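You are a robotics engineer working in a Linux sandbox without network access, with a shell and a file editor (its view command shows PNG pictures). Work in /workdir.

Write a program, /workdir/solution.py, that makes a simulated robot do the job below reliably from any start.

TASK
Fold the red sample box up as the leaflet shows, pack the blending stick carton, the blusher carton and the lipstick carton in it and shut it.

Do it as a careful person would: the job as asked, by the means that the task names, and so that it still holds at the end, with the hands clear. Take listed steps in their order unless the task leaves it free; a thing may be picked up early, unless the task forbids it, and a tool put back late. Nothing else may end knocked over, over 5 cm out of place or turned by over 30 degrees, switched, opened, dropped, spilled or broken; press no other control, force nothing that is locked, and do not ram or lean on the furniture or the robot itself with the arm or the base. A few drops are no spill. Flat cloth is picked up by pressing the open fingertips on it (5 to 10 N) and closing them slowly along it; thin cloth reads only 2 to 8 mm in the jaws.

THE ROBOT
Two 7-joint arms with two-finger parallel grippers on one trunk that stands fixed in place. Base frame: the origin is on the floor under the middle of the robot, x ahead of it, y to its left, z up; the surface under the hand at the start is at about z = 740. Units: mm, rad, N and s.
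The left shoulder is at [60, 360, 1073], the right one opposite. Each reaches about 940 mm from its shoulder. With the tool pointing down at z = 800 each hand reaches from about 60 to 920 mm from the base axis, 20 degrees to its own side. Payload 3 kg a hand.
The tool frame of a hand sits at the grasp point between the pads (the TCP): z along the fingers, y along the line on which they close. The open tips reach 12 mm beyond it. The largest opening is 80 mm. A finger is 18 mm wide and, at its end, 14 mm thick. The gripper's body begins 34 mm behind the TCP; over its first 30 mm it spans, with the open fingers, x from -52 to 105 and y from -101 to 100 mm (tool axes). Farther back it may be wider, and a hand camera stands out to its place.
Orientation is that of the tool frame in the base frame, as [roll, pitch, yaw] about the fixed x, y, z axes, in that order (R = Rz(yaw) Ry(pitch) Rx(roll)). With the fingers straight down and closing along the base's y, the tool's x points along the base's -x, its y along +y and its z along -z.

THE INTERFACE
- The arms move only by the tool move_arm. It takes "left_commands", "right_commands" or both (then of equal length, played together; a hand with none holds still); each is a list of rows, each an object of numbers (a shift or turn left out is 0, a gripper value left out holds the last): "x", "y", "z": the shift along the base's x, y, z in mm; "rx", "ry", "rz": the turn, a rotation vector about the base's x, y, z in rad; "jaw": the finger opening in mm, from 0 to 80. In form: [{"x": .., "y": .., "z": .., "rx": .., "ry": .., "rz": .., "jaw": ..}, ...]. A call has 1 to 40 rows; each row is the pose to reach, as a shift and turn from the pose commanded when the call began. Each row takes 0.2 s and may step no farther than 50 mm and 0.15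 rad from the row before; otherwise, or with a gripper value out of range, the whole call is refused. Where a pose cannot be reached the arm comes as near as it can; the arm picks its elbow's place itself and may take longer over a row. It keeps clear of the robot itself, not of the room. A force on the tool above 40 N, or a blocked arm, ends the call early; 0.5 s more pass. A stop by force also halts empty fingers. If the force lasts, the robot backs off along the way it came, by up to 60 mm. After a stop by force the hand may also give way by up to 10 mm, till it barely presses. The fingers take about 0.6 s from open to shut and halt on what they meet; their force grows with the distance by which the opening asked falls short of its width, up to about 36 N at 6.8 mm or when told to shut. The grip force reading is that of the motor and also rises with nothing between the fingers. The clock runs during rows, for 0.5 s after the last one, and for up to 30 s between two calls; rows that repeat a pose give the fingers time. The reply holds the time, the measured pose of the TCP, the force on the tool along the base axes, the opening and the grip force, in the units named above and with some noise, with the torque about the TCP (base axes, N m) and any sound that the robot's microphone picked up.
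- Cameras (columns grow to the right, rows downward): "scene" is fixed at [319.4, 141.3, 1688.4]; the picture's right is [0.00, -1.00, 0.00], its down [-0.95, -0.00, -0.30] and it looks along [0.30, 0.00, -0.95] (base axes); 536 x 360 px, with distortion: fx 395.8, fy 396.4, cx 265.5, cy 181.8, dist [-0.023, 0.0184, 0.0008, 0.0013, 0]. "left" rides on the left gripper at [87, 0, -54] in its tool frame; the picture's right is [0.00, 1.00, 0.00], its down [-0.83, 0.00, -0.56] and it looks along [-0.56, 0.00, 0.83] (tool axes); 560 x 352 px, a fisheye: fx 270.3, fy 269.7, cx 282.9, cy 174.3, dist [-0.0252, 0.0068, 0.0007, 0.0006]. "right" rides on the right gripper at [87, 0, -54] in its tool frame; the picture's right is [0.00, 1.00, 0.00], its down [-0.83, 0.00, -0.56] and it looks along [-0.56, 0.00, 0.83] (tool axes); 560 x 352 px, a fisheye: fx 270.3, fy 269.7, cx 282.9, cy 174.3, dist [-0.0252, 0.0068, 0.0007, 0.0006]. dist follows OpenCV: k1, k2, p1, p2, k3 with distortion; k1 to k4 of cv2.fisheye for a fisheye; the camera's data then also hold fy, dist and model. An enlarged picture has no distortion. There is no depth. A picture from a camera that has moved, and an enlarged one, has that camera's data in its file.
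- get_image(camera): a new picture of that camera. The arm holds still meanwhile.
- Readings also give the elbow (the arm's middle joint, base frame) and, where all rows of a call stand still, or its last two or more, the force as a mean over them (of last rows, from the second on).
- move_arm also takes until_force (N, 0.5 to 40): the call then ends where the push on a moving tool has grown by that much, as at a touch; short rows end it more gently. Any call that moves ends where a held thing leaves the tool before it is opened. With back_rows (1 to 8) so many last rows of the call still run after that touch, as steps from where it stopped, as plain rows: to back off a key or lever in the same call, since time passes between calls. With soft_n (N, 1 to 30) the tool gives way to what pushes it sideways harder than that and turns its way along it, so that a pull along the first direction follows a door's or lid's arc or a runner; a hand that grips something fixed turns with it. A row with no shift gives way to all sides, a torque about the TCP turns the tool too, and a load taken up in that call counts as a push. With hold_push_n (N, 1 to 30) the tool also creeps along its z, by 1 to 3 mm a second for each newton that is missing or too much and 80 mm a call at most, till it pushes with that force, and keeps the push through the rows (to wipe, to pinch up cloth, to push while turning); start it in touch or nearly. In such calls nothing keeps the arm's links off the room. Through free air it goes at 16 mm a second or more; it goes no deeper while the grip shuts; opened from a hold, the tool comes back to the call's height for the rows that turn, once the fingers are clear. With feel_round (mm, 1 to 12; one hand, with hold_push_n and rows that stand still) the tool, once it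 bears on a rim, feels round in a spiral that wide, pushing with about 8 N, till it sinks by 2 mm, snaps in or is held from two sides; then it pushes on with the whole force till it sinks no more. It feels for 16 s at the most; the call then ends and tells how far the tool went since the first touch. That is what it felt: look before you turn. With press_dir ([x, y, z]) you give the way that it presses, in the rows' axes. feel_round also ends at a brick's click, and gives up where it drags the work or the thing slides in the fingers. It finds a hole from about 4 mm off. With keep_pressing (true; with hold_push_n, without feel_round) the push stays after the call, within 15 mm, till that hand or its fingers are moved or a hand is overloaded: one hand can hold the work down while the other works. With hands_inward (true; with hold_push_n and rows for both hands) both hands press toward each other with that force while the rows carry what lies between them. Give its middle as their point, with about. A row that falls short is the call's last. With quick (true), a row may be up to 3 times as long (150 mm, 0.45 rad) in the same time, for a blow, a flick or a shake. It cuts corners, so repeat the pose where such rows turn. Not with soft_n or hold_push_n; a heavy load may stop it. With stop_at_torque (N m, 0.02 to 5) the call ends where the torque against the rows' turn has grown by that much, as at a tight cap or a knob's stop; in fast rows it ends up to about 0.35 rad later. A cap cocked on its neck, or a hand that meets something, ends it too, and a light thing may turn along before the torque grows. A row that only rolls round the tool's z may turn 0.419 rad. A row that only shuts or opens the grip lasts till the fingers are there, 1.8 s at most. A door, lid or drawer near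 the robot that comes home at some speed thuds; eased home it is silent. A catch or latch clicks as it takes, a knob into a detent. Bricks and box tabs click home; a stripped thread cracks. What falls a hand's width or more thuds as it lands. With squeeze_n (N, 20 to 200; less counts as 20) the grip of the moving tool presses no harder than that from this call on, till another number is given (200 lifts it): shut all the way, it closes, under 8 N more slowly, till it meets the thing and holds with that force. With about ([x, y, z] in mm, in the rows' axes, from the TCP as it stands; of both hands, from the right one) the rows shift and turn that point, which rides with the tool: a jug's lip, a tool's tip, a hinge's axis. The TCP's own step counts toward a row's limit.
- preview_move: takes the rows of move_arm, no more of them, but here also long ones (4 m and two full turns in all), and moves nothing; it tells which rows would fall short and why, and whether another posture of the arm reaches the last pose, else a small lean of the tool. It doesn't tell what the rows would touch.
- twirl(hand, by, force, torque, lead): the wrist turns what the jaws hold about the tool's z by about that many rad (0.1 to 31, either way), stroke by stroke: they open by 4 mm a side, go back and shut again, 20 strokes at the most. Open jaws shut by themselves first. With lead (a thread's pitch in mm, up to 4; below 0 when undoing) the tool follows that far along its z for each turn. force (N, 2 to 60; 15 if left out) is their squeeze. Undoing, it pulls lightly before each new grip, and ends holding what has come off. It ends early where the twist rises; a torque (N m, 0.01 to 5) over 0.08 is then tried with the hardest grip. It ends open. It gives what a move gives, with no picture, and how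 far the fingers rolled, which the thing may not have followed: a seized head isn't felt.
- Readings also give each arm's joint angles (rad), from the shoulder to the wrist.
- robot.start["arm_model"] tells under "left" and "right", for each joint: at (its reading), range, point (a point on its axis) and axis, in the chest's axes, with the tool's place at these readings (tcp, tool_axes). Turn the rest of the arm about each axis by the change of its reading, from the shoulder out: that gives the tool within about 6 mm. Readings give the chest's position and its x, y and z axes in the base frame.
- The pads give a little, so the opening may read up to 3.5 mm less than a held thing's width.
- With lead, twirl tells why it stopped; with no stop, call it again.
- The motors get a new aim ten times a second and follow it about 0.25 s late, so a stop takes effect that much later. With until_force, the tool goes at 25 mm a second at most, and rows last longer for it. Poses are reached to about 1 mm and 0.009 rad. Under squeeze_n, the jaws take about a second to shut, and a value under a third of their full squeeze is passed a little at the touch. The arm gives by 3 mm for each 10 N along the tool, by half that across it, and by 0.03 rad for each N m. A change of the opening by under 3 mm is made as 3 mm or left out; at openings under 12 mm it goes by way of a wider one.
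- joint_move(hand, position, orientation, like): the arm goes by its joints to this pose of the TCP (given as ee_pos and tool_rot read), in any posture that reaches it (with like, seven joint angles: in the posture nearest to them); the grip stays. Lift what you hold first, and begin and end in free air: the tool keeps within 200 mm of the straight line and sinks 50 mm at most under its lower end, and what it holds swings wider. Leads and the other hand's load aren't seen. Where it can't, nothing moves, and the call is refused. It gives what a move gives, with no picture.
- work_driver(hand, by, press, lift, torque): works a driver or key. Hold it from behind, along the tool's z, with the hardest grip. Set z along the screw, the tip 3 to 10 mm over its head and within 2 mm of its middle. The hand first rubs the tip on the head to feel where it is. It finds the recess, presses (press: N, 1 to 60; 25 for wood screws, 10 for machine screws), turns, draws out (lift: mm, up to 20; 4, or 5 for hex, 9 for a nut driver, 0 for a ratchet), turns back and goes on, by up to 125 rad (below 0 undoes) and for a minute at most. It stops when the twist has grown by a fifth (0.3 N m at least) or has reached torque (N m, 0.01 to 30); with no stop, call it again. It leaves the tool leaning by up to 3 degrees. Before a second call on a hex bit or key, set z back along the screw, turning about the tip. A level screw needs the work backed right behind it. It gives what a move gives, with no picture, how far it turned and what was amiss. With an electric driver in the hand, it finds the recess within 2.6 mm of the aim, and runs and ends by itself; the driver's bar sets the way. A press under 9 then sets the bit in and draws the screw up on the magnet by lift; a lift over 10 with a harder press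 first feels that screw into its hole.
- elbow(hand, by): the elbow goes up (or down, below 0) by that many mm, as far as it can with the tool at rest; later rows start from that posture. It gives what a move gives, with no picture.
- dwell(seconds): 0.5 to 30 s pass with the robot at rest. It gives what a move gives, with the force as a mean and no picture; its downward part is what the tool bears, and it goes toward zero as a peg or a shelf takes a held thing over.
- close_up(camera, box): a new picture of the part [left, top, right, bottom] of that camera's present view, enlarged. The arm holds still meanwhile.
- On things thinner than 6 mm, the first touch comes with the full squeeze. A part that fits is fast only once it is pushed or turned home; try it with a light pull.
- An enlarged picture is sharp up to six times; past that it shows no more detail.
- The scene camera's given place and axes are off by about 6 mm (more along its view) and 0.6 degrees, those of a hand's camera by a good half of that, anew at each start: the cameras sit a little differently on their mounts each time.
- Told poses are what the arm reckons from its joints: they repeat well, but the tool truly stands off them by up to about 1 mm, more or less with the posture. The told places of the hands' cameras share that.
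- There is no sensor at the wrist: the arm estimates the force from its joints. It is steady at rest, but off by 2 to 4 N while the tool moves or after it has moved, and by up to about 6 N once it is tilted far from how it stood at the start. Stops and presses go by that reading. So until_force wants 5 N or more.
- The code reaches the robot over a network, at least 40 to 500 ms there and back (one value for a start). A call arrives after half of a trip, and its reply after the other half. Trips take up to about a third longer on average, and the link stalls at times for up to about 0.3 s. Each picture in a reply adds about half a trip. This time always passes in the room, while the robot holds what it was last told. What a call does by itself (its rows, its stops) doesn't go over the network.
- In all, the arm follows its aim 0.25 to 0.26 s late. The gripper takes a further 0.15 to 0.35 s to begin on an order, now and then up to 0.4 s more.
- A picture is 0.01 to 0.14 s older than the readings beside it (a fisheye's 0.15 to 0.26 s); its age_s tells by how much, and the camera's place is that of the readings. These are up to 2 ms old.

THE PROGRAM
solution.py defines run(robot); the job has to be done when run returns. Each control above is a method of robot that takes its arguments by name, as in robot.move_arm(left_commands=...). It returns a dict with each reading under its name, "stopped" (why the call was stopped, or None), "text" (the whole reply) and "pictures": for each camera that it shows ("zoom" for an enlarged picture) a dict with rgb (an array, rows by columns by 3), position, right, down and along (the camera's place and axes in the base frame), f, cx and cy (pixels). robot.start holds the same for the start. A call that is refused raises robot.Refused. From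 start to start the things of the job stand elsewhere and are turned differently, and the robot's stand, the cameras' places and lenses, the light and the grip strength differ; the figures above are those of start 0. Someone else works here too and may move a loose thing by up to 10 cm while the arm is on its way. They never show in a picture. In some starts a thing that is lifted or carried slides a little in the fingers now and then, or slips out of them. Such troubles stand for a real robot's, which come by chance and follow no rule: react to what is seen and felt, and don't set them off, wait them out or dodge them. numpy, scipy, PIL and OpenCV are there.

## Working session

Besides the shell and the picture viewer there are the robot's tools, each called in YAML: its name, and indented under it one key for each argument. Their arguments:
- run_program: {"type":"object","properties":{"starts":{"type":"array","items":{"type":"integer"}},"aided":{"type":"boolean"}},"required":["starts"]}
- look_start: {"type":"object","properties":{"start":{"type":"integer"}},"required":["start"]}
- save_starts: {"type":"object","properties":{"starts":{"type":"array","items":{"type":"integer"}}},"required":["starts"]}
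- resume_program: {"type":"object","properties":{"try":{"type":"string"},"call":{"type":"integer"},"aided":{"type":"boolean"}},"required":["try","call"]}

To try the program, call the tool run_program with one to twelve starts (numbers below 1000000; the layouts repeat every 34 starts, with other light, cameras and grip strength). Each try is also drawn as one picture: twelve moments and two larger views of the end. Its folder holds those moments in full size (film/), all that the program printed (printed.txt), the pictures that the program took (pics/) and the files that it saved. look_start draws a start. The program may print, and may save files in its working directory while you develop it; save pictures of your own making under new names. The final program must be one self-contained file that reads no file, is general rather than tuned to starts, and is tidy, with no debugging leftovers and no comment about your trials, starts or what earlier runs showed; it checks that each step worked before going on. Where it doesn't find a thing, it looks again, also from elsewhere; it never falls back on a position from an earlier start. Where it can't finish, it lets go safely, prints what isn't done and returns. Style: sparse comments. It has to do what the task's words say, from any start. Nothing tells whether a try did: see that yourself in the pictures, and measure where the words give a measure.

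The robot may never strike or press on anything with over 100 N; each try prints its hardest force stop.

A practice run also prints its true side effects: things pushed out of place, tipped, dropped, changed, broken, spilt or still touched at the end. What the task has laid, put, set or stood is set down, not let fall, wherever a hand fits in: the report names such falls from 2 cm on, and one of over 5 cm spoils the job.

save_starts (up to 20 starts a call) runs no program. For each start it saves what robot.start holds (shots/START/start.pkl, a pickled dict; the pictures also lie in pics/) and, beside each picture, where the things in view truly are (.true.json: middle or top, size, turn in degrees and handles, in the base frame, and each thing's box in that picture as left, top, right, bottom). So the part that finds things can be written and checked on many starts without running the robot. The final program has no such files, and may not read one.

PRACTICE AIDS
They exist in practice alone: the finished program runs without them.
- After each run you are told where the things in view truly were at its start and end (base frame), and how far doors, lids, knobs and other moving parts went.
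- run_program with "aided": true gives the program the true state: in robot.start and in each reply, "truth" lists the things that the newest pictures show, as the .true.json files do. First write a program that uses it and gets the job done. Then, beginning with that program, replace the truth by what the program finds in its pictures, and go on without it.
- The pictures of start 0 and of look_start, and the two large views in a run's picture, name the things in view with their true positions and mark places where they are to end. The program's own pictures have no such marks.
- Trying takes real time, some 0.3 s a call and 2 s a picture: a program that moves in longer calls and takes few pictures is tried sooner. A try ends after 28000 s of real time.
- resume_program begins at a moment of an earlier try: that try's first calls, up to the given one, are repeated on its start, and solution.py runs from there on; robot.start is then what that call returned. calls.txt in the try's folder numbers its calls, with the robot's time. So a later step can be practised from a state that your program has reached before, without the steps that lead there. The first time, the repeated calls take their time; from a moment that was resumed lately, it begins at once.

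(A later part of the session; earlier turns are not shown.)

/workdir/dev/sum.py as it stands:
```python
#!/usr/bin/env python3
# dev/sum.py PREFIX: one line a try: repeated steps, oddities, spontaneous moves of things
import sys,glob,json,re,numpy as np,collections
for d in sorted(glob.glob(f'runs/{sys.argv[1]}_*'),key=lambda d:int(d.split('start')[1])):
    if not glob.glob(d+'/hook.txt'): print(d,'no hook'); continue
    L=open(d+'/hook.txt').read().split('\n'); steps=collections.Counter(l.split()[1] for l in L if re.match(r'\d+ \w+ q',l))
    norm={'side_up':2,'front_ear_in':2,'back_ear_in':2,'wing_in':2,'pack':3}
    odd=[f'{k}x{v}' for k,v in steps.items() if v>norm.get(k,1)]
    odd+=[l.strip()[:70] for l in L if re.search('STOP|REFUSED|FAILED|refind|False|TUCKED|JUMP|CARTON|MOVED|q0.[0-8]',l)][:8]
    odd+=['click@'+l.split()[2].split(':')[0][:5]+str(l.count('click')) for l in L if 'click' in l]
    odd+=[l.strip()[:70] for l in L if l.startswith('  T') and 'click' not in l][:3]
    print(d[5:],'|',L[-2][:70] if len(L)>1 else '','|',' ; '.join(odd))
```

```bash
cd /workdir; rm -rf dev/src_056; cp -r src dev/src_056; dev/sum.py 056 | sed 's/it found no way there; nothing moved//g' | cut -c1-520
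```

```text
056_start27 | 617 shut_lid q0.98 (1,-1,-2) ERR0.6,2.2,0.5 t0 wt=73/80 bw=90 l=86/93  | squarex2 ; click@roll_2
056_start28 | 626 shut_lid q0.98 (-2,-4,-2) wt=74/80 bw=90 l=86/94 lf=58/86 | squarex3 ; STOP 447 tip_over:781 stopped in row 10 (right hand): the force on the ; click@roll_2
056_start29 | 675 shut_lid q0.96 (3,-6,-2) bw=88 l=88/93 lf=58/86 | squarex7 ; click@roll_2
056_start31 | 675 shut_lid q0.99 (-0,-5,-363) wt=73/80 bw=89 l=87/93 | squarex7 ; STOP 85 square:1126 stopped in row 3 (left hand): the force on the too ; REFUSED sweep_ear:759  ; REFUSED sweep_ear:759  ; click@roll_2
056_start32 | 624 shut_lid q0.99 (1,-2,-2) wt=73/85 bw=91 l=85/94 lf=55/85 | squarex5 ; STOP 67 square:1126 stopped in row 6 (right hand): the force on the to ; click@roll_2
056_start33 | 622 shut_lid q0.99 (-6,-0,-2) bw=92 l=85/93 lf=55/87 | squarex4 ; REFUSED sweep_ear:759  ; click@roll_2
056_start45 | 626 shut_lid q0.98 (6,-1,-2) bw=91 l=86/93 lf=58/87 | squarex4 ; REFUSED sweep_ear:759  ; click@roll_2
056_start48 | 623 shut_lid q0.99 (4,-4,-2) bw=92 l=85/94 lf=56/86 | squarex4 ; click@roll_2
056_start50 | 696 shut_lid q0.98 (-3,4,-3) wt=73/81 bw=87 l=88/93 | squarex8 ; roll_inner_wallx2 ; REFUSED sweep_ear:759  ; 291 square q0.99 (-0,26,-0) JUMP25 ; 308 square q0.99 (-0,28,0) JUMP26 ; STOP 339 roll_inner_wall:839 stopped in row 4 (right hand): the force  ; MOVED 341 back_off:1101 red sam [434, -73, 741] [-1, 37, 0] ; 346 roll_inner_wall q0.94 (0,39,0) JUMP36 fw=50/49 wt=25/39 ; click@roll_2
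056_start54 | 666 shut_lid q0.99 (8,-3,0) wt=74/82 bw=90 l=86/93 lf=56/86 | squarex7 ; STOP 68 square:1126 stopped in row 5 (right hand): the force on the to ; STOP 85 square:1126 stopped in row 2 (right hand): the force on the to ; REFUSED sweep_ear:759  ; click@roll_2
056_start56 | 649 shut_lid q0.99 (3,2,357) bw=89 l=87/92 lf=57/87 | squarex5 ; click@roll_2
056_start58 | 662 shut_lid q0.99 (1,-4,-2) wt=73/81 bw=90/87 l=86/94 lf=57/86 | squarex6 ; REFUSED sweep_ear:759  ; click@roll_2
```

```bash
cd /workdir; sed -n '/front_wall_up/,/back_ear/p' runs/056_start50/hook.txt | cut -c1-150; dev/lg.py 056_start50 255 343 r,l box,fw,wt,iw | cut -c1-170 | awk 'NR%1==0' | grep -v "^[0-9]* 10[0-9][0-9] " | head -75
```

```text
250 front_wall_up q0.97 (-7,3,-0) fw=52/50
274 crease_wall_top q0.99 (-7,3,0) fw=45/44 wt=31/30
291 square q0.99 (-0,26,-0) JUMP25
308 square q0.99 (-0,28,0) JUMP26
325 square q0.98 (0,2,0)
  STOP 339 roll_inner_wall:839 stopped in row 4 (right hand): the force on the tool passed its limit 
  MOVED 341 back_off:1101 red sam [434, -73, 741] [-1, 37, 0]
346 roll_inner_wall q0.94 (0,39,0) JUMP36 fw=50/49 wt=25/39
363 square q0.94 (1,10,-0) wt=26/39
  T 389 roll_inner_wall:847 ['heard: click, click']
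398 roll_inner_wall q0.98 (1,11,-0) fw=85/89
418 back_ear_in q0.98 (1,11,-0) rbe=89
255 680 t379 r(-0.3,-119.0,113.2) F(-1,-0,0) w44.0 l(-0.3,48.9,130.1) F(1,1,3) w0.0 g17 box(0,-0,1,0) fw=50.0 wt=1.4 iw=1.4
256 680 t380 r(-0.2,-118.9,113.1) F(-1,-0,0) w44.0 l(0.6,49.1,130.3) F(-0,-0,3) w0.0 g17 box(0,-0,1,0) fw=50.0 wt=1.4 iw=1.4
257 680 t381 r(-0.2,-119.3,113.1) F(-1,-1,0) w44.0 l(-0.4,48.8,68.5) F(0,0,4) w0.0 g17 box(0,-0,1,0) fw=50.0 wt=1.4 iw=1.4
258 680 t382 r(-0.0,-119.0,113.0) F(-1,-1,-0) w44.0 l(-0.2,49.1,68.5) F(1,1,3) w0.0 g17 box(0,-0,1,0) fw=50.0 wt=1.4 iw=1.4
259 681 t383 r(-0.1,-119.1,113.1) F(-1,-1,-0) w44.0 l(0.0,49.4,20.9) F(1,1,4) w0.0 g17 box(0,-0,1,0) fw=50.0 wt=1.4 iw=1.4
260 682 t384 r(-0.3,-119.1,113.2) F(-1,-1,-0) w44.0 l(0.1,49.5,17.8) F(-0,4,21) w0.0 g18 box(0,-0,1,0) fw=50.0 wt=1.4 iw=1.4
261 812 t386 r(-0.9,-91.4,59.9) F(0,-1,2) w44.0 l(0.1,49.4,17.8) F(-0,3,21) w0.0 g17 box(0,-0,1,0) fw=50.0 wt=1.4 iw=1.4
262 813 t387 r(-0.3,-85.6,49.9) F(1,1,1) w44.0 l(0.1,49.4,17.7) F(-1,4,22) w0.0 g18 box(0,-0,1,0) fw=50.0 wt=1.4 iw=1.4
263 814 t388 r(-0.3,-85.9,50.2) F(-1,1,1) w2.8 g22 l(0.2,49.3,17.8) F(-0,4,21) w0.0 g17 box(1,-0,1,0) fw=58.9 wt=1.6 iw=1.4
264 815 t391 r(-0.1,-96.8,33.8) F(-3,-2,7) w2.8 g22 l(0.2,49.2,17.8) F(-0,5,22) w0.0 g17 box(1,-0,1,0) fw=26.0 wt=56.7 iw=7.7
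265 816 t394 r(-0.1,-96.8,33.7) F(-3,-2,5) w2.8 g22 l(0.3,49.2,17.8) F(0,4,21) w0.0 g18 box(1,-0,1,0) fw=25.9 wt=57.6 iw=6.9
266 817 t395 r(0.1,-89.6,45.1) F(-2,-0,3) w2.8 g22 l(0.3,49.2,17.8) F(1,3,20) w0.0 g17 box(1,-0,1,0) fw=44.7 wt=37.3 iw=2.4
267 818 t397 r(-0.4,-89.5,44.3) F(-1,-0,0) w29.8 l(0.3,49.1,17.8) F(0,4,21) w0.0 g17 box(1,-0,1,0) fw=44.3 wt=30.2 iw=1.4
268 819 t398 r(-0.2,-101.8,104.1) F(-1,0,0) w29.8 l(0.3,49.1,17.8) F(-0,4,21) w0.0 g17 box(1,-0,1,0) fw=44.3 wt=30.2 iw=1.4
269 820 t400 r(-0.0,-101.3,103.9) F(-1,1,1) w29.8 l(-0.2,49.2,71.0) F(1,-0,2) w0.0 g17 box(1,-0,1,0) fw=44.3 wt=30.2 iw=1.4
275 1123 t415 r(425.2,-79.3,130.2) F(-1,0,1) w0.0 g18 l(426.0,113.1,215.3) F(1,1,2) w80.0 box(427,-72,1,0) fw=44.3 wt=30.2 iw=1.4
276 1123 t417 r(425.8,-79.1,129.6) F(-2,1,0) w0.0 g17 l(426.0,112.9,215.3) F(1,0,1) w80.0 box(427,-72,1,0) fw=44.3 wt=30.2 iw=1.4
277 1123 t418 r(425.0,-79.3,72.4) F(-1,-0,2) w0.0 g17 l(425.9,113.1,215.3) F(1,0,1) w80.0 box(427,-72,1,0) fw=44.3 wt=30.2 iw=1.4
278 1123 t419 r(425.0,-78.4,73.5) F(-1,1,1) w0.0 g18 l(425.9,113.4,215.3) F(1,1,2) w80.0 box(427,-72,1,0) fw=44.3 wt=30.2 iw=1.4
279 1123 t421 r(425.2,-79.5,73.1) F(-1,1,1) w0.0 g17 l(425.5,95.1,130.2) F(1,-2,2) w0.0 g17 box(427,-72,1,0) fw=44.3 wt=30.2 iw=1.4
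280 1123 t422 r(425.1,-79.0,73.1) F(-1,1,0) w0.0 g17 l(425.7,95.9,129.6) F(-1,0,2) w0.0 g16 box(427,-72,1,0) fw=44.3 wt=30.2 iw=1.4
281 1123 t423 r(425.1,-79.0,73.2) F(-1,1,0) w0.0 g18 l(425.6,95.0,72.9) F(0,1,2) w0.0 g17 box(427,-72,1,0) fw=44.3 wt=30.2 iw=1.4
282 1123 t424 r(425.1,-79.2,73.1) F(-0,1,1) w0.0 g18 l(425.3,94.8,73.0) F(0,-1,1) w0.0 g16 box(427,-72,1,0) fw=44.3 wt=30.2 iw=1.4
283 1124 t426 r(425.6,-79.3,20.5) F(1,-1,1) w0.0 g17 l(425.2,94.5,20.5) F(0,0,3) w0.0 g16 box(427,-50,2,0) fw=31.4 wt=26.2 iw=0.3
284 1125 t427 r(425.4,-79.2,16.2) F(0,-2,7) w0.0 g18 l(425.1,94.5,16.7) F(-1,1,11) w0.0 g17 box(427,-47,1,0) fw=38.9 wt=26.2 iw=0.3
285 1126 t428 r(431.1,-81.6,16.1) F(-4,-1,9) w0.0 g17 l(431.7,92.8,16.9) F(-4,5,12) w0.0 g16 box(433,-49,1,0) fw=39.3 wt=26.2 iw=0.3
286 1127 t430 r(432.7,-82.0,52.4) F(-1,1,1) w0.0 g17 l(432.7,92.6,52.6) F(-0,-1,1) w0.0 g17 box(433,-49,2,0) fw=39.3 wt=26.2 iw=0.3
292 1123 t435 r(431.9,-57.0,130.2) F(-1,1,0) w0.0 g18 l(431.6,109.9,214.8) F(0,0,3) w80.0 box(433,-49,2,0) fw=39.3 wt=26.2 iw=0.3
293 1123 t436 r(432.1,-56.6,130.1) F(-0,1,0) w0.0 g18 l(431.5,110.1,214.8) F(0,-0,2) w80.0 box(433,-49,2,0) fw=39.3 wt=26.2 iw=0.3
294 1123 t437 r(432.3,-56.1,73.0) F(-1,0,1) w0.0 g18 l(431.5,110.1,214.8) F(-1,0,2) w80.0 box(433,-49,2,0) fw=39.3 wt=26.2 iw=0.3
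295 1123 t438 r(432.7,-56.3,73.1) F(-1,0,-0) w0.0 g18 l(431.7,110.0,214.8) F(-0,0,2) w80.0 box(433,-49,2,0) fw=39.3 wt=26.2 iw=0.3
296 1123 t439 r(432.6,-56.4,73.1) F(-0,0,-0) w0.0 g17 l(433.2,117.7,130.0) F(-0,-0,2) w0.0 g18 box(433,-49,2,0) fw=39.3 wt=26.2 iw=0.3
297 1123 t440 r(432.6,-56.4,73.1) F(0,1,0) w0.0 g17 l(433.0,117.4,130.1) F(1,-1,3) w0.0 g18 box(433,-49,2,0) fw=39.3 wt=26.2 iw=0.3
298 1123 t441 r(432.5,-56.4,73.2) F(0,1,-0) w0.0 g17 l(432.4,117.9,72.9) F(1,2,2) w0.0 g17 box(433,-49,2,0) fw=39.3 wt=26.2 iw=0.3
299 1123 t442 r(432.6,-56.3,73.1) F(0,1,-0) w0.0 g17 l(433.1,117.9,72.2) F(0,0,1) w0.0 g17 box(433,-49,2,0) fw=39.3 wt=26.2 iw=0.3
300 1124 t443 r(431.9,-56.5,21.0) F(1,0,1) w0.0 g17 l(433.6,118.0,20.1) F(-1,0,3) w0.0 g17 box(433,-29,2,0) fw=24.6 wt=25.0 iw=-0.2
301 1125 t444 r(432.7,-57.4,16.1) F(2,-4,8) w0.0 g17 l(433.0,117.7,16.8) F(-2,2,10) w0.0 g17 box(433,-26,2,0) fw=22.8 wt=25.5 iw=-0.2
302 1126 t446 r(432.3,-81.8,16.1) F(-2,1,7) w0.0 g17 l(432.3,92.8,16.8) F(-0,7,12) w0.0 g17 box(433,-46,1,0) fw=38.2 wt=26.0 iw=-0.2
303 1127 t447 r(433.3,-82.3,53.2) F(-0,0,-0) w0.0 g17 l(432.2,92.6,53.0) F(0,0,2) w0.0 g18 box(433,-47,2,0) fw=38.2 wt=26.0 iw=-0.2
309 1123 t452 r(431.8,-54.3,130.2) F(0,-0,1) w0.0 g17 l(432.5,112.5,214.8) F(0,-0,2) w79.9 box(433,-47,2,0) fw=38.2 wt=26.0 iw=-0.2
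310 1123 t453 r(431.8,-53.9,130.2) F(-0,0,1) w0.0 g17 l(432.5,112.6,214.9) F(1,-1,2) w79.9 box(433,-47,2,0) fw=38.2 wt=26.0 iw=-0.2
311 1123 t454 r(432.7,-54.0,72.8) F(0,2,1) w0.0 g17 l(432.5,112.6,214.9) F(0,-0,2) w79.9 box(433,-47,2,0) fw=38.2 wt=26.0 iw=-0.2
312 1123 t455 r(432.6,-53.9,72.9) F(0,2,-0) w0.0 g17 l(432.6,112.5,214.8) F(1,-1,2) w79.9 box(433,-47,2,0) fw=38.2 wt=26.0 iw=-0.2
313 1123 t456 r(432.3,-53.6,72.8) F(-0,1,0) w0.0 g18 l(431.9,120.1,130.1) F(0,-1,2) w0.0 g17 box(433,-47,2,0) fw=38.2 wt=26.0 iw=-0.2
314 1123 t457 r(432.3,-53.8,72.8) F(-0,0,0) w0.0 g17 l(431.8,120.1,130.1) F(-0,1,2) w0.0 g17 box(433,-47,2,0) fw=38.2 wt=26.0 iw=-0.2
315 1123 t458 r(432.2,-53.8,72.9) F(-0,0,0) w0.0 g17 l(432.0,119.9,73.0) F(0,-0,3) w0.0 g17 box(433,-47,2,0) fw=38.2 wt=26.0 iw=-0.2
316 1123 t459 r(432.4,-53.5,72.8) F(-1,0,0) w0.0 g17 l(431.9,120.0,72.9) F(-1,0,2) w0.0 g17 box(433,-47,2,0) fw=38.2 wt=26.0 iw=-0.2
317 1124 t460 r(432.3,-54.0,20.8) F(0,-0,2) w0.0 g17 l(431.8,120.0,20.5) F(1,0,3) w0.0 g17 box(433,-47,2,0) fw=30.3 wt=24.9
318 1125 t461 r(432.6,-54.2,16.3) F(-1,-1,8) w0.0 g17 l(432.7,120.1,16.8) F(0,2,10) w0.0 g17 box(433,-47,1,0) fw=28.5 wt=24.6
319 1126 t463 r(431.7,-81.2,16.3) F(-1,4,9) w0.0 g18 l(433.0,93.0,16.9) F(1,6,12) w0.0 g17 box(433,-71,1,0) fw=28.3 wt=22.6
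320 1127 t464 r(432.7,-82.3,53.2) F(0,0,1) w0.0 g17 l(432.8,91.5,52.6) F(1,0,2) w0.0 g18 box(433,-73,2,0) fw=37.7 wt=22.9 iw=-1.1
326 834 t472 r(-0.1,-147.1,159.6) F(-1,-1,0) w40.0 l(-0.2,185.5,214.9) F(1,0,1) w79.4 box(0,-0,2,0) fw=37.7 wt=22.9 iw=-1.1
327 834 t472 r(-0.1,-147.1,160.0) F(-1,-1,0) w40.0 l(-0.2,185.6,214.9) F(1,0,1) w79.4 box(0,-0,2,0) fw=37.7 wt=22.9 iw=-1.1
328 834 t473 r(-0.4,-146.4,97.3) F(-1,-1,1) w40.0 l(-0.3,185.6,214.9) F(1,-0,2) w79.4 box(0,-0,2,0) fw=37.7 wt=22.9 iw=-1.1
329 834 t474 r(-0.4,-146.3,97.3) F(-1,-1,0) w40.0 l(-0.2,185.8,214.9) F(1,1,2) w79.4 box(0,-0,2,0) fw=37.7 wt=22.9 iw=-1.1
330 680 t476 r(-0.5,-146.3,97.3) F(0,-1,0) w40.0 l(0.3,49.1,129.9) F(0,0,3) w0.0 g16 box(0,-0,2,0) fw=37.7 wt=22.9 iw=-1.1
331 680 t477 r(-0.5,-146.6,97.3) F(0,-1,1) w40.0 l(-0.3,48.6,130.2) F(-0,-1,3) w0.0 g16 box(0,-0,2,0) fw=37.7 wt=22.9 iw=-1.1
332 680 t478 r(-0.6,-146.6,97.3) F(0,-1,0) w40.0 l(-0.4,49.1,68.6) F(1,-0,4) w0.0 g16 box(0,-0,2,0) fw=37.7 wt=22.9 iw=-1.1
333 680 t479 r(-0.5,-146.7,97.3) F(1,-1,0) w40.0 l(-0.2,48.9,68.6) F(0,-1,4) w0.0 g16 box(0,-0,2,0) fw=37.7 wt=22.9 iw=-1.1
334 681 t480 r(-0.5,-146.5,97.3) F(1,-1,0) w40.0 l(-0.3,49.7,20.5) F(1,0,3) w0.0 g16 box(0,-0,2,0) fw=37.7 wt=22.9 iw=-1.1
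335 682 t482 r(-0.7,-146.4,97.4) F(1,-1,0) w40.0 l(0.0,48.7,17.7) F(-1,4,20) w0.0 g16 box(1,-0,1,0) fw=37.8 wt=22.9 iw=-1.1
336 836 t482 r(-0.1,-143.6,63.0) F(-0,-2,4) w39.8 l(0.0,48.7,17.7) F(-1,3,20) w0.0 g16 box(1,-0,1,0) fw=30.8 wt=31.5 iw=1.0
337 837 t486 r(-0.2,-75.4,72.7) F(-1,-1,3) w40.3 l(0.0,48.7,17.7) F(-1,1,21) w0.0 g15 box(1,-0,1,0) fw=60.4 wt=62.5 iw=9.6
338 838 t487 r(-0.1,-61.5,64.1) F(-4,-7,19) w39.5 l(0.1,48.7,17.7) F(-0,2,21) w0.0 g15 box(1,-0,1,0) fw=67.4 wt=75.5 iw=6.8
339 839 t488 r(1.2,-60.4,64.1) F(-0,-1,3) w40.4 l(0.7,49.8,18.2) F(1,0,6) w0.0 g15 box(1,-0,1,0) fw=71.2 wt=71.8 iw=7.1 STOP
340 1100 t490 r(0.6,-61.4,63.3) F(0,-2,2) w54.2 l(0.5,49.5,18.2) F(0,2,8) w0.0 g15 box(1,-0,1,0) fw=79.9 wt=62.6 iw=5.3
341 1101 t491 r(0.6,-71.7,123.2) F(0,-0,0) w54.2 l(0.7,58.8,77.0) F(1,0,4) w0.0 g16 box(0,37,1,0) fw=48.9 wt=38.8 iw=1.4
```

```bash
cd /workdir; wc -l src/*.py; cat src/g_job.py
```

```text
   61 src/a_base.py
   71 src/b_view.py
  220 src/c_box.py
  181 src/d_table.py
  140 src/e_hands.py
  338 src/f_fold.py
  357 src/g_job.py
 1368 total
# ---------------------------------------------------------------- the job

LOOK = {'right': (V(0, -95, 200), tool(90, 0, -10), 80), 'left': (V(0, 185, 215), tool(-90, 0, 10), 80)}
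GRIP_HEIGHT = 19
# name: place in the box, the hand's yaw there (None: its working yaw)
PACKING = {'blending stick': (-40, 3, None), 'blusher': (7, 9, 0), 'lipstick': (46, 3, None)}


class Job:
    def __init__(self, robot):
        self.hands = Hands(robot)
        self.blue, self.mount = {}, {}
        self.box, self.cartons = None, {}
        self.table = self.station = None
        self.to_do = ['fold the box', *[f'pack the {name} carton' for name in CARTONS], 'shut the box']

    # ------------------------------------------------------------ seeing

    def see(self, *cameras):
        self.hands.wait(0.5)
        views = []
        for camera in cameras:
            picture = self.hands.call('get_image', camera=camera)['pictures'][camera]
            views.append(View(camera, picture, self.blue.get(camera), self.mount.get(camera, np.zeros(6))))
            self.blue.setdefault(camera, views[-1].blue)
        return views

    def look_round(self, shift=0):
        """Pictures of the whole table from three poses of each hand."""
        hands, views = self.hands, []
        hands.frame()
        self.lift(260)
        for x, y, z, yaw in ((470, 400, 340, 90), (570, 170, 300, 90), (530, 230, 330, 0)):
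            poses = [(V(x + shift, s * (y + shift), z), tool(-s * yaw), 80) for s in (-1, 1)]
            hands.move([poses[0]], [poses[1]], step=45, turn=0.145)
            if not views:
                hands.reach('right', poses[0])
                hands.reach('left', poses[1])
                views += self.see('scene')
            views += self.see('right', 'left')
        return views

    def survey(self):
        for shift in (0, -50, 40):
            views = self.look_round(shift)
            self.box, self.table = find_blank(views), Table(views)
            spotted = {name: spot_carton(views, name, self.table.top) for name in CARTONS}
            if self.box and all(spotted.values()):
                self.mount = {v.camera: v.mount for v in views}
                self.cartons = {name: fit_carton(views[1:], c)[0] for name, c in spotted.items()}
                self.table.mark_obstacles(self.box, self.cartons.values())
                self.station = self.table.station()
                return
        raise GiveUp('the blank or a carton was not found')

    def lift(self, height=190):
        poses = [self.hands.pose(hand) for hand in SHOULDER]
        if min(p[0][2] for p in poses) < height - 1:
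            self.hands.move(*[[moved(p, z=max(0, height - p[0][2]))] for p in poses])

    def look(self, scan=(), expected=None):
        """Brings the hands over the box, measures it and sets the work frame on it."""
        hands, box = self.hands, self.box
        self.lift()
        if abs(wrap(box['yaw'])) < 20:
            hands.frame(box['x'], box['y'], box['yaw'])
        else:
            hands.frame(*(V(box['x'], box['y'] - 45) + (Rz(box['yaw']) @ V(0, 40, 0))[:2]))
        guesses = [{**box, **expected}, box] if expected else [box]
        for x, z, enough in ((0, 0, 0.85), (-40, 100, 0.85), (30, 50, 0.6)):
            hands.move(*[[moved(LOOK[hand], x=x, z=z)] for hand in SHOULDER], step=45, turn=0.145)
            views = self.see('right', 'left')
            box, quality = max((find_box(views, guess, scan) for guess in guesses), key=lambda fit: agreement(views, fit[0]))
            if quality > enough:
                self.box = box
                hands.frame(box['x'], box['y'], box['yaw'])
                return quality
            guesses.append(box)
        raise GiveUp('the box does not look as it should')

    # ------------------------------------------------------------ the box

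    def back_off(self):
        """After a stop: lets go and draws both hands outward and up."""
        hands = self.hands
        hands.carrying = False
        for hand in SHOULDER:
            if 1 < hands.width(hand) < 62:
                hands.one(hand, moved(hands.pose(hand), jaw=hands.width(hand) + 14))
        hands.move([moved(hands.pose('right'), y=-10, z=60)], [moved(hands.pose('left'), y=10, z=60)], step=10)

    def square(self):
        """Slides and turns the box to the station under two pressing fingertips."""
        hands = self.hands
        flat = self.box['side+'] < 30
        middle, radius = (TURN_POINT, 105) if flat else (V(0, 80, 0), 85)
        for _ in range(14):
            box = self.box
            start = V(box['x'], box['y'], 0) + Rz(box['yaw']) @ middle
            shift, turn = V(*self.station, 0) + middle - start, -wrap(box['yaw'])
            if abs(turn) < 3 and abs(shift[0]) < 7 and abs(shift[1]) < 20:
                return
            turn = 0 if np.linalg.norm(shift) > 45 else np.clip(turn * 1.3, -60, 60)

            def poses(t, z):
                at, arm = start + shift * t + (0, 0, z), Rz(turn * (t - 0.5)) @ V(0, radius, 0)
                return shut(at - arm, tool(90, 0, -10)), shut(at + arm, tool(-90, 0, 10))

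            hands.frame()
            try:
                for hand, pose in zip(SHOULDER, poses(0, 60)):
                    hands.reach(hand, pose)
                hands.move(*zip(poses(0, 8)), step=25)
                hands.move(*zip(poses(0, 1)), step=2.5)
                hands.move(*zip(*[poses(t, 1) for t in np.linspace(0, 1, 7)[1:]]), step=6)
                hands.move(*zip(poses(1, 40)), step=15)
                yaw = box['yaw'] + turn * 0.8
                x, y, _ = start + shift * 0.9 - Rz(yaw) @ middle
                self.box = {**box, 'x': x, 'y': y, 'yaw': yaw}
            except Stopped:
                self.back_off()
            self.look()
        raise GiveUp('the blank could not be laid square')

    def step(self, act, wanted, settings, expected=None):
        """Does a step, with one setting after another, until the creases named are in their ranges."""
        for failures, setting in enumerate(settings):
            if self.box['back wall'] < 5:
                if failures == 2:
                    self.refind(*CARTONS)
                    self.clear_space()
                self.square()
            try:
                act(self.hands, self.box, *setting)
            except Stopped:
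                self.back_off()
            self.look(list(wanted), expected)
            if all(low <= self.box[name] <= high for name, (low, high) in wanted.items()):
                return
        raise GiveUp('the ' + ' and '.join(wanted).strip('+-') + ' would not stay in place')

    def fold(self):
        for s in (1, -1):
            self.step(side_up, {named('side', s): (80, 100)}, [(s, 158)] * 4 + [(s, 162)] * 2,
                      {named('front ear', s): -12, named('back ear', s): -12})
        for s in (1, -1):
            self.step(front_ear_in, {named('front ear', s): (75, 115)}, [(s, 170)] * 4)
        self.step(start_front_wall, {'front wall': (9, 90)}, [(44,), (50,), (55,), (55,)])
        self.step(front_wall_up, {'front wall': (38, 90)}, [(4,), (4,), (8,), (12,)], {'front wall': 50})
        self.step(crease_wall_top, {'front wall': (25, 90), 'wall top': (12, 90)}, [(3,), (6,), (6,)],
                  {'front wall': 45, 'wall top': 30})
        self.step(roll_inner_wall, {'front wall': (83, 100)}, [()] * 3, {'front wall': 90, 'wall top': 80, 'inner wall': 99})
        for s in (1, -1):
            self.step(back_ear_in, {named('back ear', s): (75, 115)}, [(s, 170)] * 4)
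        for s in (1, -1):
            self.step(wing_in, {named('wing', s): (90, 110)}, [(s, 165)] * 4 + [(s, 170)] * 2)
        self.step(start_flap, {'flap': (14, 90)}, [(50,), (55,), (60,), (60,)])
        self.step(flap_in, {'flap': (55, 85)}, [(198,), (198,), (195,), (192,)])
        self.step(start_back_wall, {'back wall': (9, 90)}, [(42,), (48,), (54,)])
        self.step(back_wall_up, {'back wall': (34, 90)}, [(1,), (5,), (10,)], {'back wall': 42})

    def shut_lid(self, hands, box):
        tuck_flap(hands)
        hands.one('right', LOOK['right'])
        views = self.see('right')
        guesses = [{**box, 'back wall': 90, 'lid': lid, 'flap': 99 if lid > 68 else box['flap']} for lid in range(40, 95, 3)]
        if max(guesses, key=lambda guess: agreement(views, guess))['lid'] > 68:
            press_lid(hands)
        else:
            let_lid_up(hands)

    def close(self):
        self.step(crease_lid, {'back wall': (30, 90), 'lid': (20, 90)}, [(61,), (65,), (70,)], {'back wall': 50, 'lid': 33})
        self.step(self.shut_lid, {'back wall': (80, 100), 'lid': (80, 105)}, [()] * 4, {'back wall': 88, 'lid': 93, 'flap': 87})

    # ------------------------------------------------------------ the cartons

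    def hand_for(self, carton):
        return min(SHOULDER, key=lambda hand: np.linalg.norm(SHOULDER[hand] - (carton['x'], carton['y'])))

    def grip_pose(self, hand, carton):
        """The hand's pose on a carton: across its width, with the most room, leaning out where the arm is short."""
        spot, square = V(carton['x'], carton['y']), carton['size'][0] == carton['size'][1]
        middle = WORK_YAW[hand] / 2
        yaws = [middle + wrap(carton['yaw'] + turn - middle, 180) for turn in ((0, 90) if square else (0,))]
        others = distance_to(area(*[corners(c) for c in self.cartons.values() if c['name'] != carton['name']]))
        fingers = V(*[(x, s * (carton['size'][1] / 2 + 26)) for x in (-9, 9) for s in (-1, 1)])
        yaw = max(yaws, key=lambda yaw: min(self.table.hand_room(spot, yaw)[0], least(others, spot, fingers, yaw)[0], 15)
                  - 0.02 * abs(yaw - middle))
        out = spot - SHOULDER[hand]
        lean = np.clip((np.linalg.norm(out) - 775) / 3.5, 0, 25)
        return V(*spot, carton['z'] + GRIP_HEIGHT), tool(yaw, *(-lean * unit(out))), min(80, carton['size'][1] + 24)

    def make_way(self, hand):
        """Takes the other hand up to its own side."""
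        other = 'left' if hand == 'right' else 'right'
        self.hands.frame()
        self.lift()
        self.hands.one(other, (V(470, SHOULDER[other][1], 280), tool(WORK_YAW[other]), 80), step=45, turn=0.145)

    def refind(self, *names):
        for shift in (0, -50, 40):
            views = self.look_round(shift)
            spotted = {name: spot_carton(views, name, self.table.top) for name in names}
            if all(spotted.values()):
                self.cartons.update({name: fit_carton(views[1:], carton)[0] for name, carton in spotted.items()})
                return
        raise GiveUp('a carton was lost from sight')

    def pick(self, name):
        """Returns the hand that has lifted the carton."""
        hands = self.hands
        for _ in range(7):
            hand = self.hand_for(self.cartons[name])
            self.make_way(hand)
            aimed = self.grip_pose(hand, self.cartons[name])
            hands.one(hand, moved(aimed, z=170), moved(aimed, z=95), step=45, turn=0.145)
            carton, quality = fit_carton(self.see(hand), self.cartons[name])
            if quality < 0.45:
                self.refind(name)
                continue
            self.cartons[name] = carton
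            grip = self.grip_pose(hand, carton)
            if np.linalg.norm(grip[0] - aimed[0]) > 20 or np.trace(grip[1] @ aimed[1].T) < 2.8:
                continue
            hands.one(hand, moved(grip, z=95), moved(grip, z=30), step=25)
            if hands.one(hand, grip, until_force=8, step=5):
                continue
            hands.one(hand, moved(grip, jaw=0), squeeze_n=20)
            hands.wait(0.5)
            length, *sides = carton['size']
            carton['size'] = length, *sorted(sides, key=lambda side: abs(hands.width(hand) - side))
            if abs(hands.width(hand) - carton['size'][1]) < 6:
                hands.carrying = True
                return hand, grip
            carton['size'] = length, *sides
            hands.one(hand, grip)
        raise GiveUp(f'the {name} carton could not be gripped')

    def carry_height(self, carton):
        """As low as the box allows: over its walls, or from behind it over its lid."""
        heights = placed(panel_frames(self.box), RIM_PANEL, RIM_PLACE)[:, 2] - TABLE
        return 70 if heights.max() > 50 and self.in_box_frame(carton)[1] < 20 else max(38, heights.max() + 22)

    def lower(self, hand, pose, clear, width):
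        """Carries the held carton to that pose; returns whether it came down on the ground there."""
        hands = self.hands
        hands.one(hand, moved(hands.pose(hand), z=clear + GRIP_HEIGHT - hands.pose(hand)[0][2]), step=15)
        rise = clear + GRIP_HEIGHT - pose[0][2]
        hands.one(hand, moved(pose, z=rise, jaw=0), moved(pose, z=min(rise, 55), jaw=0), step=25)
        if hands.width(hand) < width - 7:
            raise Stopped('the carton slipped out')
        hands.one(hand, moved(pose, z=-1, jaw=0), until_force=6, step=5)
        return hands.pose(hand)[0][2] < pose[0][2] + 14

    def put(self, name, target, slide=None):
        """Picks a carton up and sets it down at target(hand), which gives x, y, z and the hand's yaw.

        Returns whether it then lies there. slide is a last shift along the ground.
        """
        hands = self.hands
        try:
            hand, grip = self.pick(name)
            width = self.cartons[name]['size'][1]
            x, y, z, yaw = target(hand)
            clear = self.carry_height(self.cartons[name])
            pitch = np.degrees(np.arcsin(np.cross((0, 0, -1), grip[1][:, 2]) @ unit(grip[1][:, 1] * (1, 1, 0))))
            landed = self.lower(hand, (V(x, y, z + GRIP_HEIGHT), Rz(yaw) @ Ry(pitch) @ DOWN, 0), clear, width)
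            if not landed:
                self.lower(hand, grip, clear, width)
            elif slide is not None:
                ground = hands.pose(hand)
                hands.one(hand, moved(ground, z=2.5), moved(ground, *slide, 2.5), step=4)
                hands.one(hand, moved(ground, *slide), until_force=6, step=2)
                x, y = x + slide[0], y + slide[1]
            if landed:
                self.cartons[name].update(x=x, y=y, z=z, yaw=yaw)
            hands.carrying = False
            hands.one(hand, moved(hands.pose(hand), jaw=width + 5))
            hands.one(hand, moved(hands.pose(hand), z=45), step=10)
            hands.one(hand, moved(hands.pose(hand), z=50, jaw=80))
        except Stopped:
            self.back_off()
            self.refind(name)
            return False
        seen, quality = fit_carton(self.see(hand), self.cartons[name])
        if quality < 0.45:
            self.refind(name)
            return False
        self.cartons[name] = seen
        return landed

    def clear_space(self):
        """Sets aside the cartons that lie where the blank is turned and folded."""
        for _ in range(9):
            zone = work_area(*self.station) | swept_area(self.box, *self.station)
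            name = next((n for n, c in self.cartons.items() if (zone & area(corners(c))).any()), None)
            if name is None:
                self.look()
                return
            taken = footprint(self.box) | area(*[corners(c) for n, c in self.cartons.items() if n != name])

            def place(hand):
                found = self.table.parking(self.cartons[name], hand, zone, taken)
                if not found:
                    raise GiveUp(f'there is no room to set the {name} carton aside')
                return found[0], found[1], 0.0, found[2]

            self.put(name, place)
        raise GiveUp('the cartons could not be set aside')

    def in_box_frame(self, carton):
        return V(carton['x'] - self.box['x'], carton['y'] - self.box['y'], 0) @ Rz(self.box['yaw'])

    def in_box(self, name):
        x, y, _ = self.in_box_frame(self.cartons[name])
        return abs(x) < 75 and abs(y) < 35

    def pack(self, name):
        x, y, yaw = PACKING[name]

        def place(hand):
            at = V(self.box['x'], self.box['y'], 0) + Rz(self.box['yaw']) @ V(x, y, 0)
            return at[0], at[1], CARD, self.box['yaw'] + (WORK_YAW[hand] if yaw is None else yaw)

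        for _ in range(5):
            # The blusher shoves the blending stick outward, which makes room for the fingers on the lipstick.
            slide = (Rz(self.box['yaw']) @ V(-20, 0, 0))[:2] if name == 'blusher' else None
            set_down = self.put(name, place, slide)
            self.look()
            if set_down and self.in_box(name):
                return
        raise GiveUp(f'the {name} carton does not lie in the box')

    def work(self):
        self.survey()
        self.clear_space()
        self.fold()
        self.to_do.pop(0)
        for name in CARTONS:
            self.pack(name)
            self.to_do.pop(0)
        self.close()
        self.to_do.pop(0)


def run(robot):
    job = Job(robot)
    try:
        job.work()
    except (GiveUp, Stopped) as why:
        print(f'Not done: {", ".join(job.to_do)} ({why}).')
        try:
            job.back_off()
            job.lift()
        except Stopped as again:
            print(f'The hands could not be drawn clear ({again}).')
```

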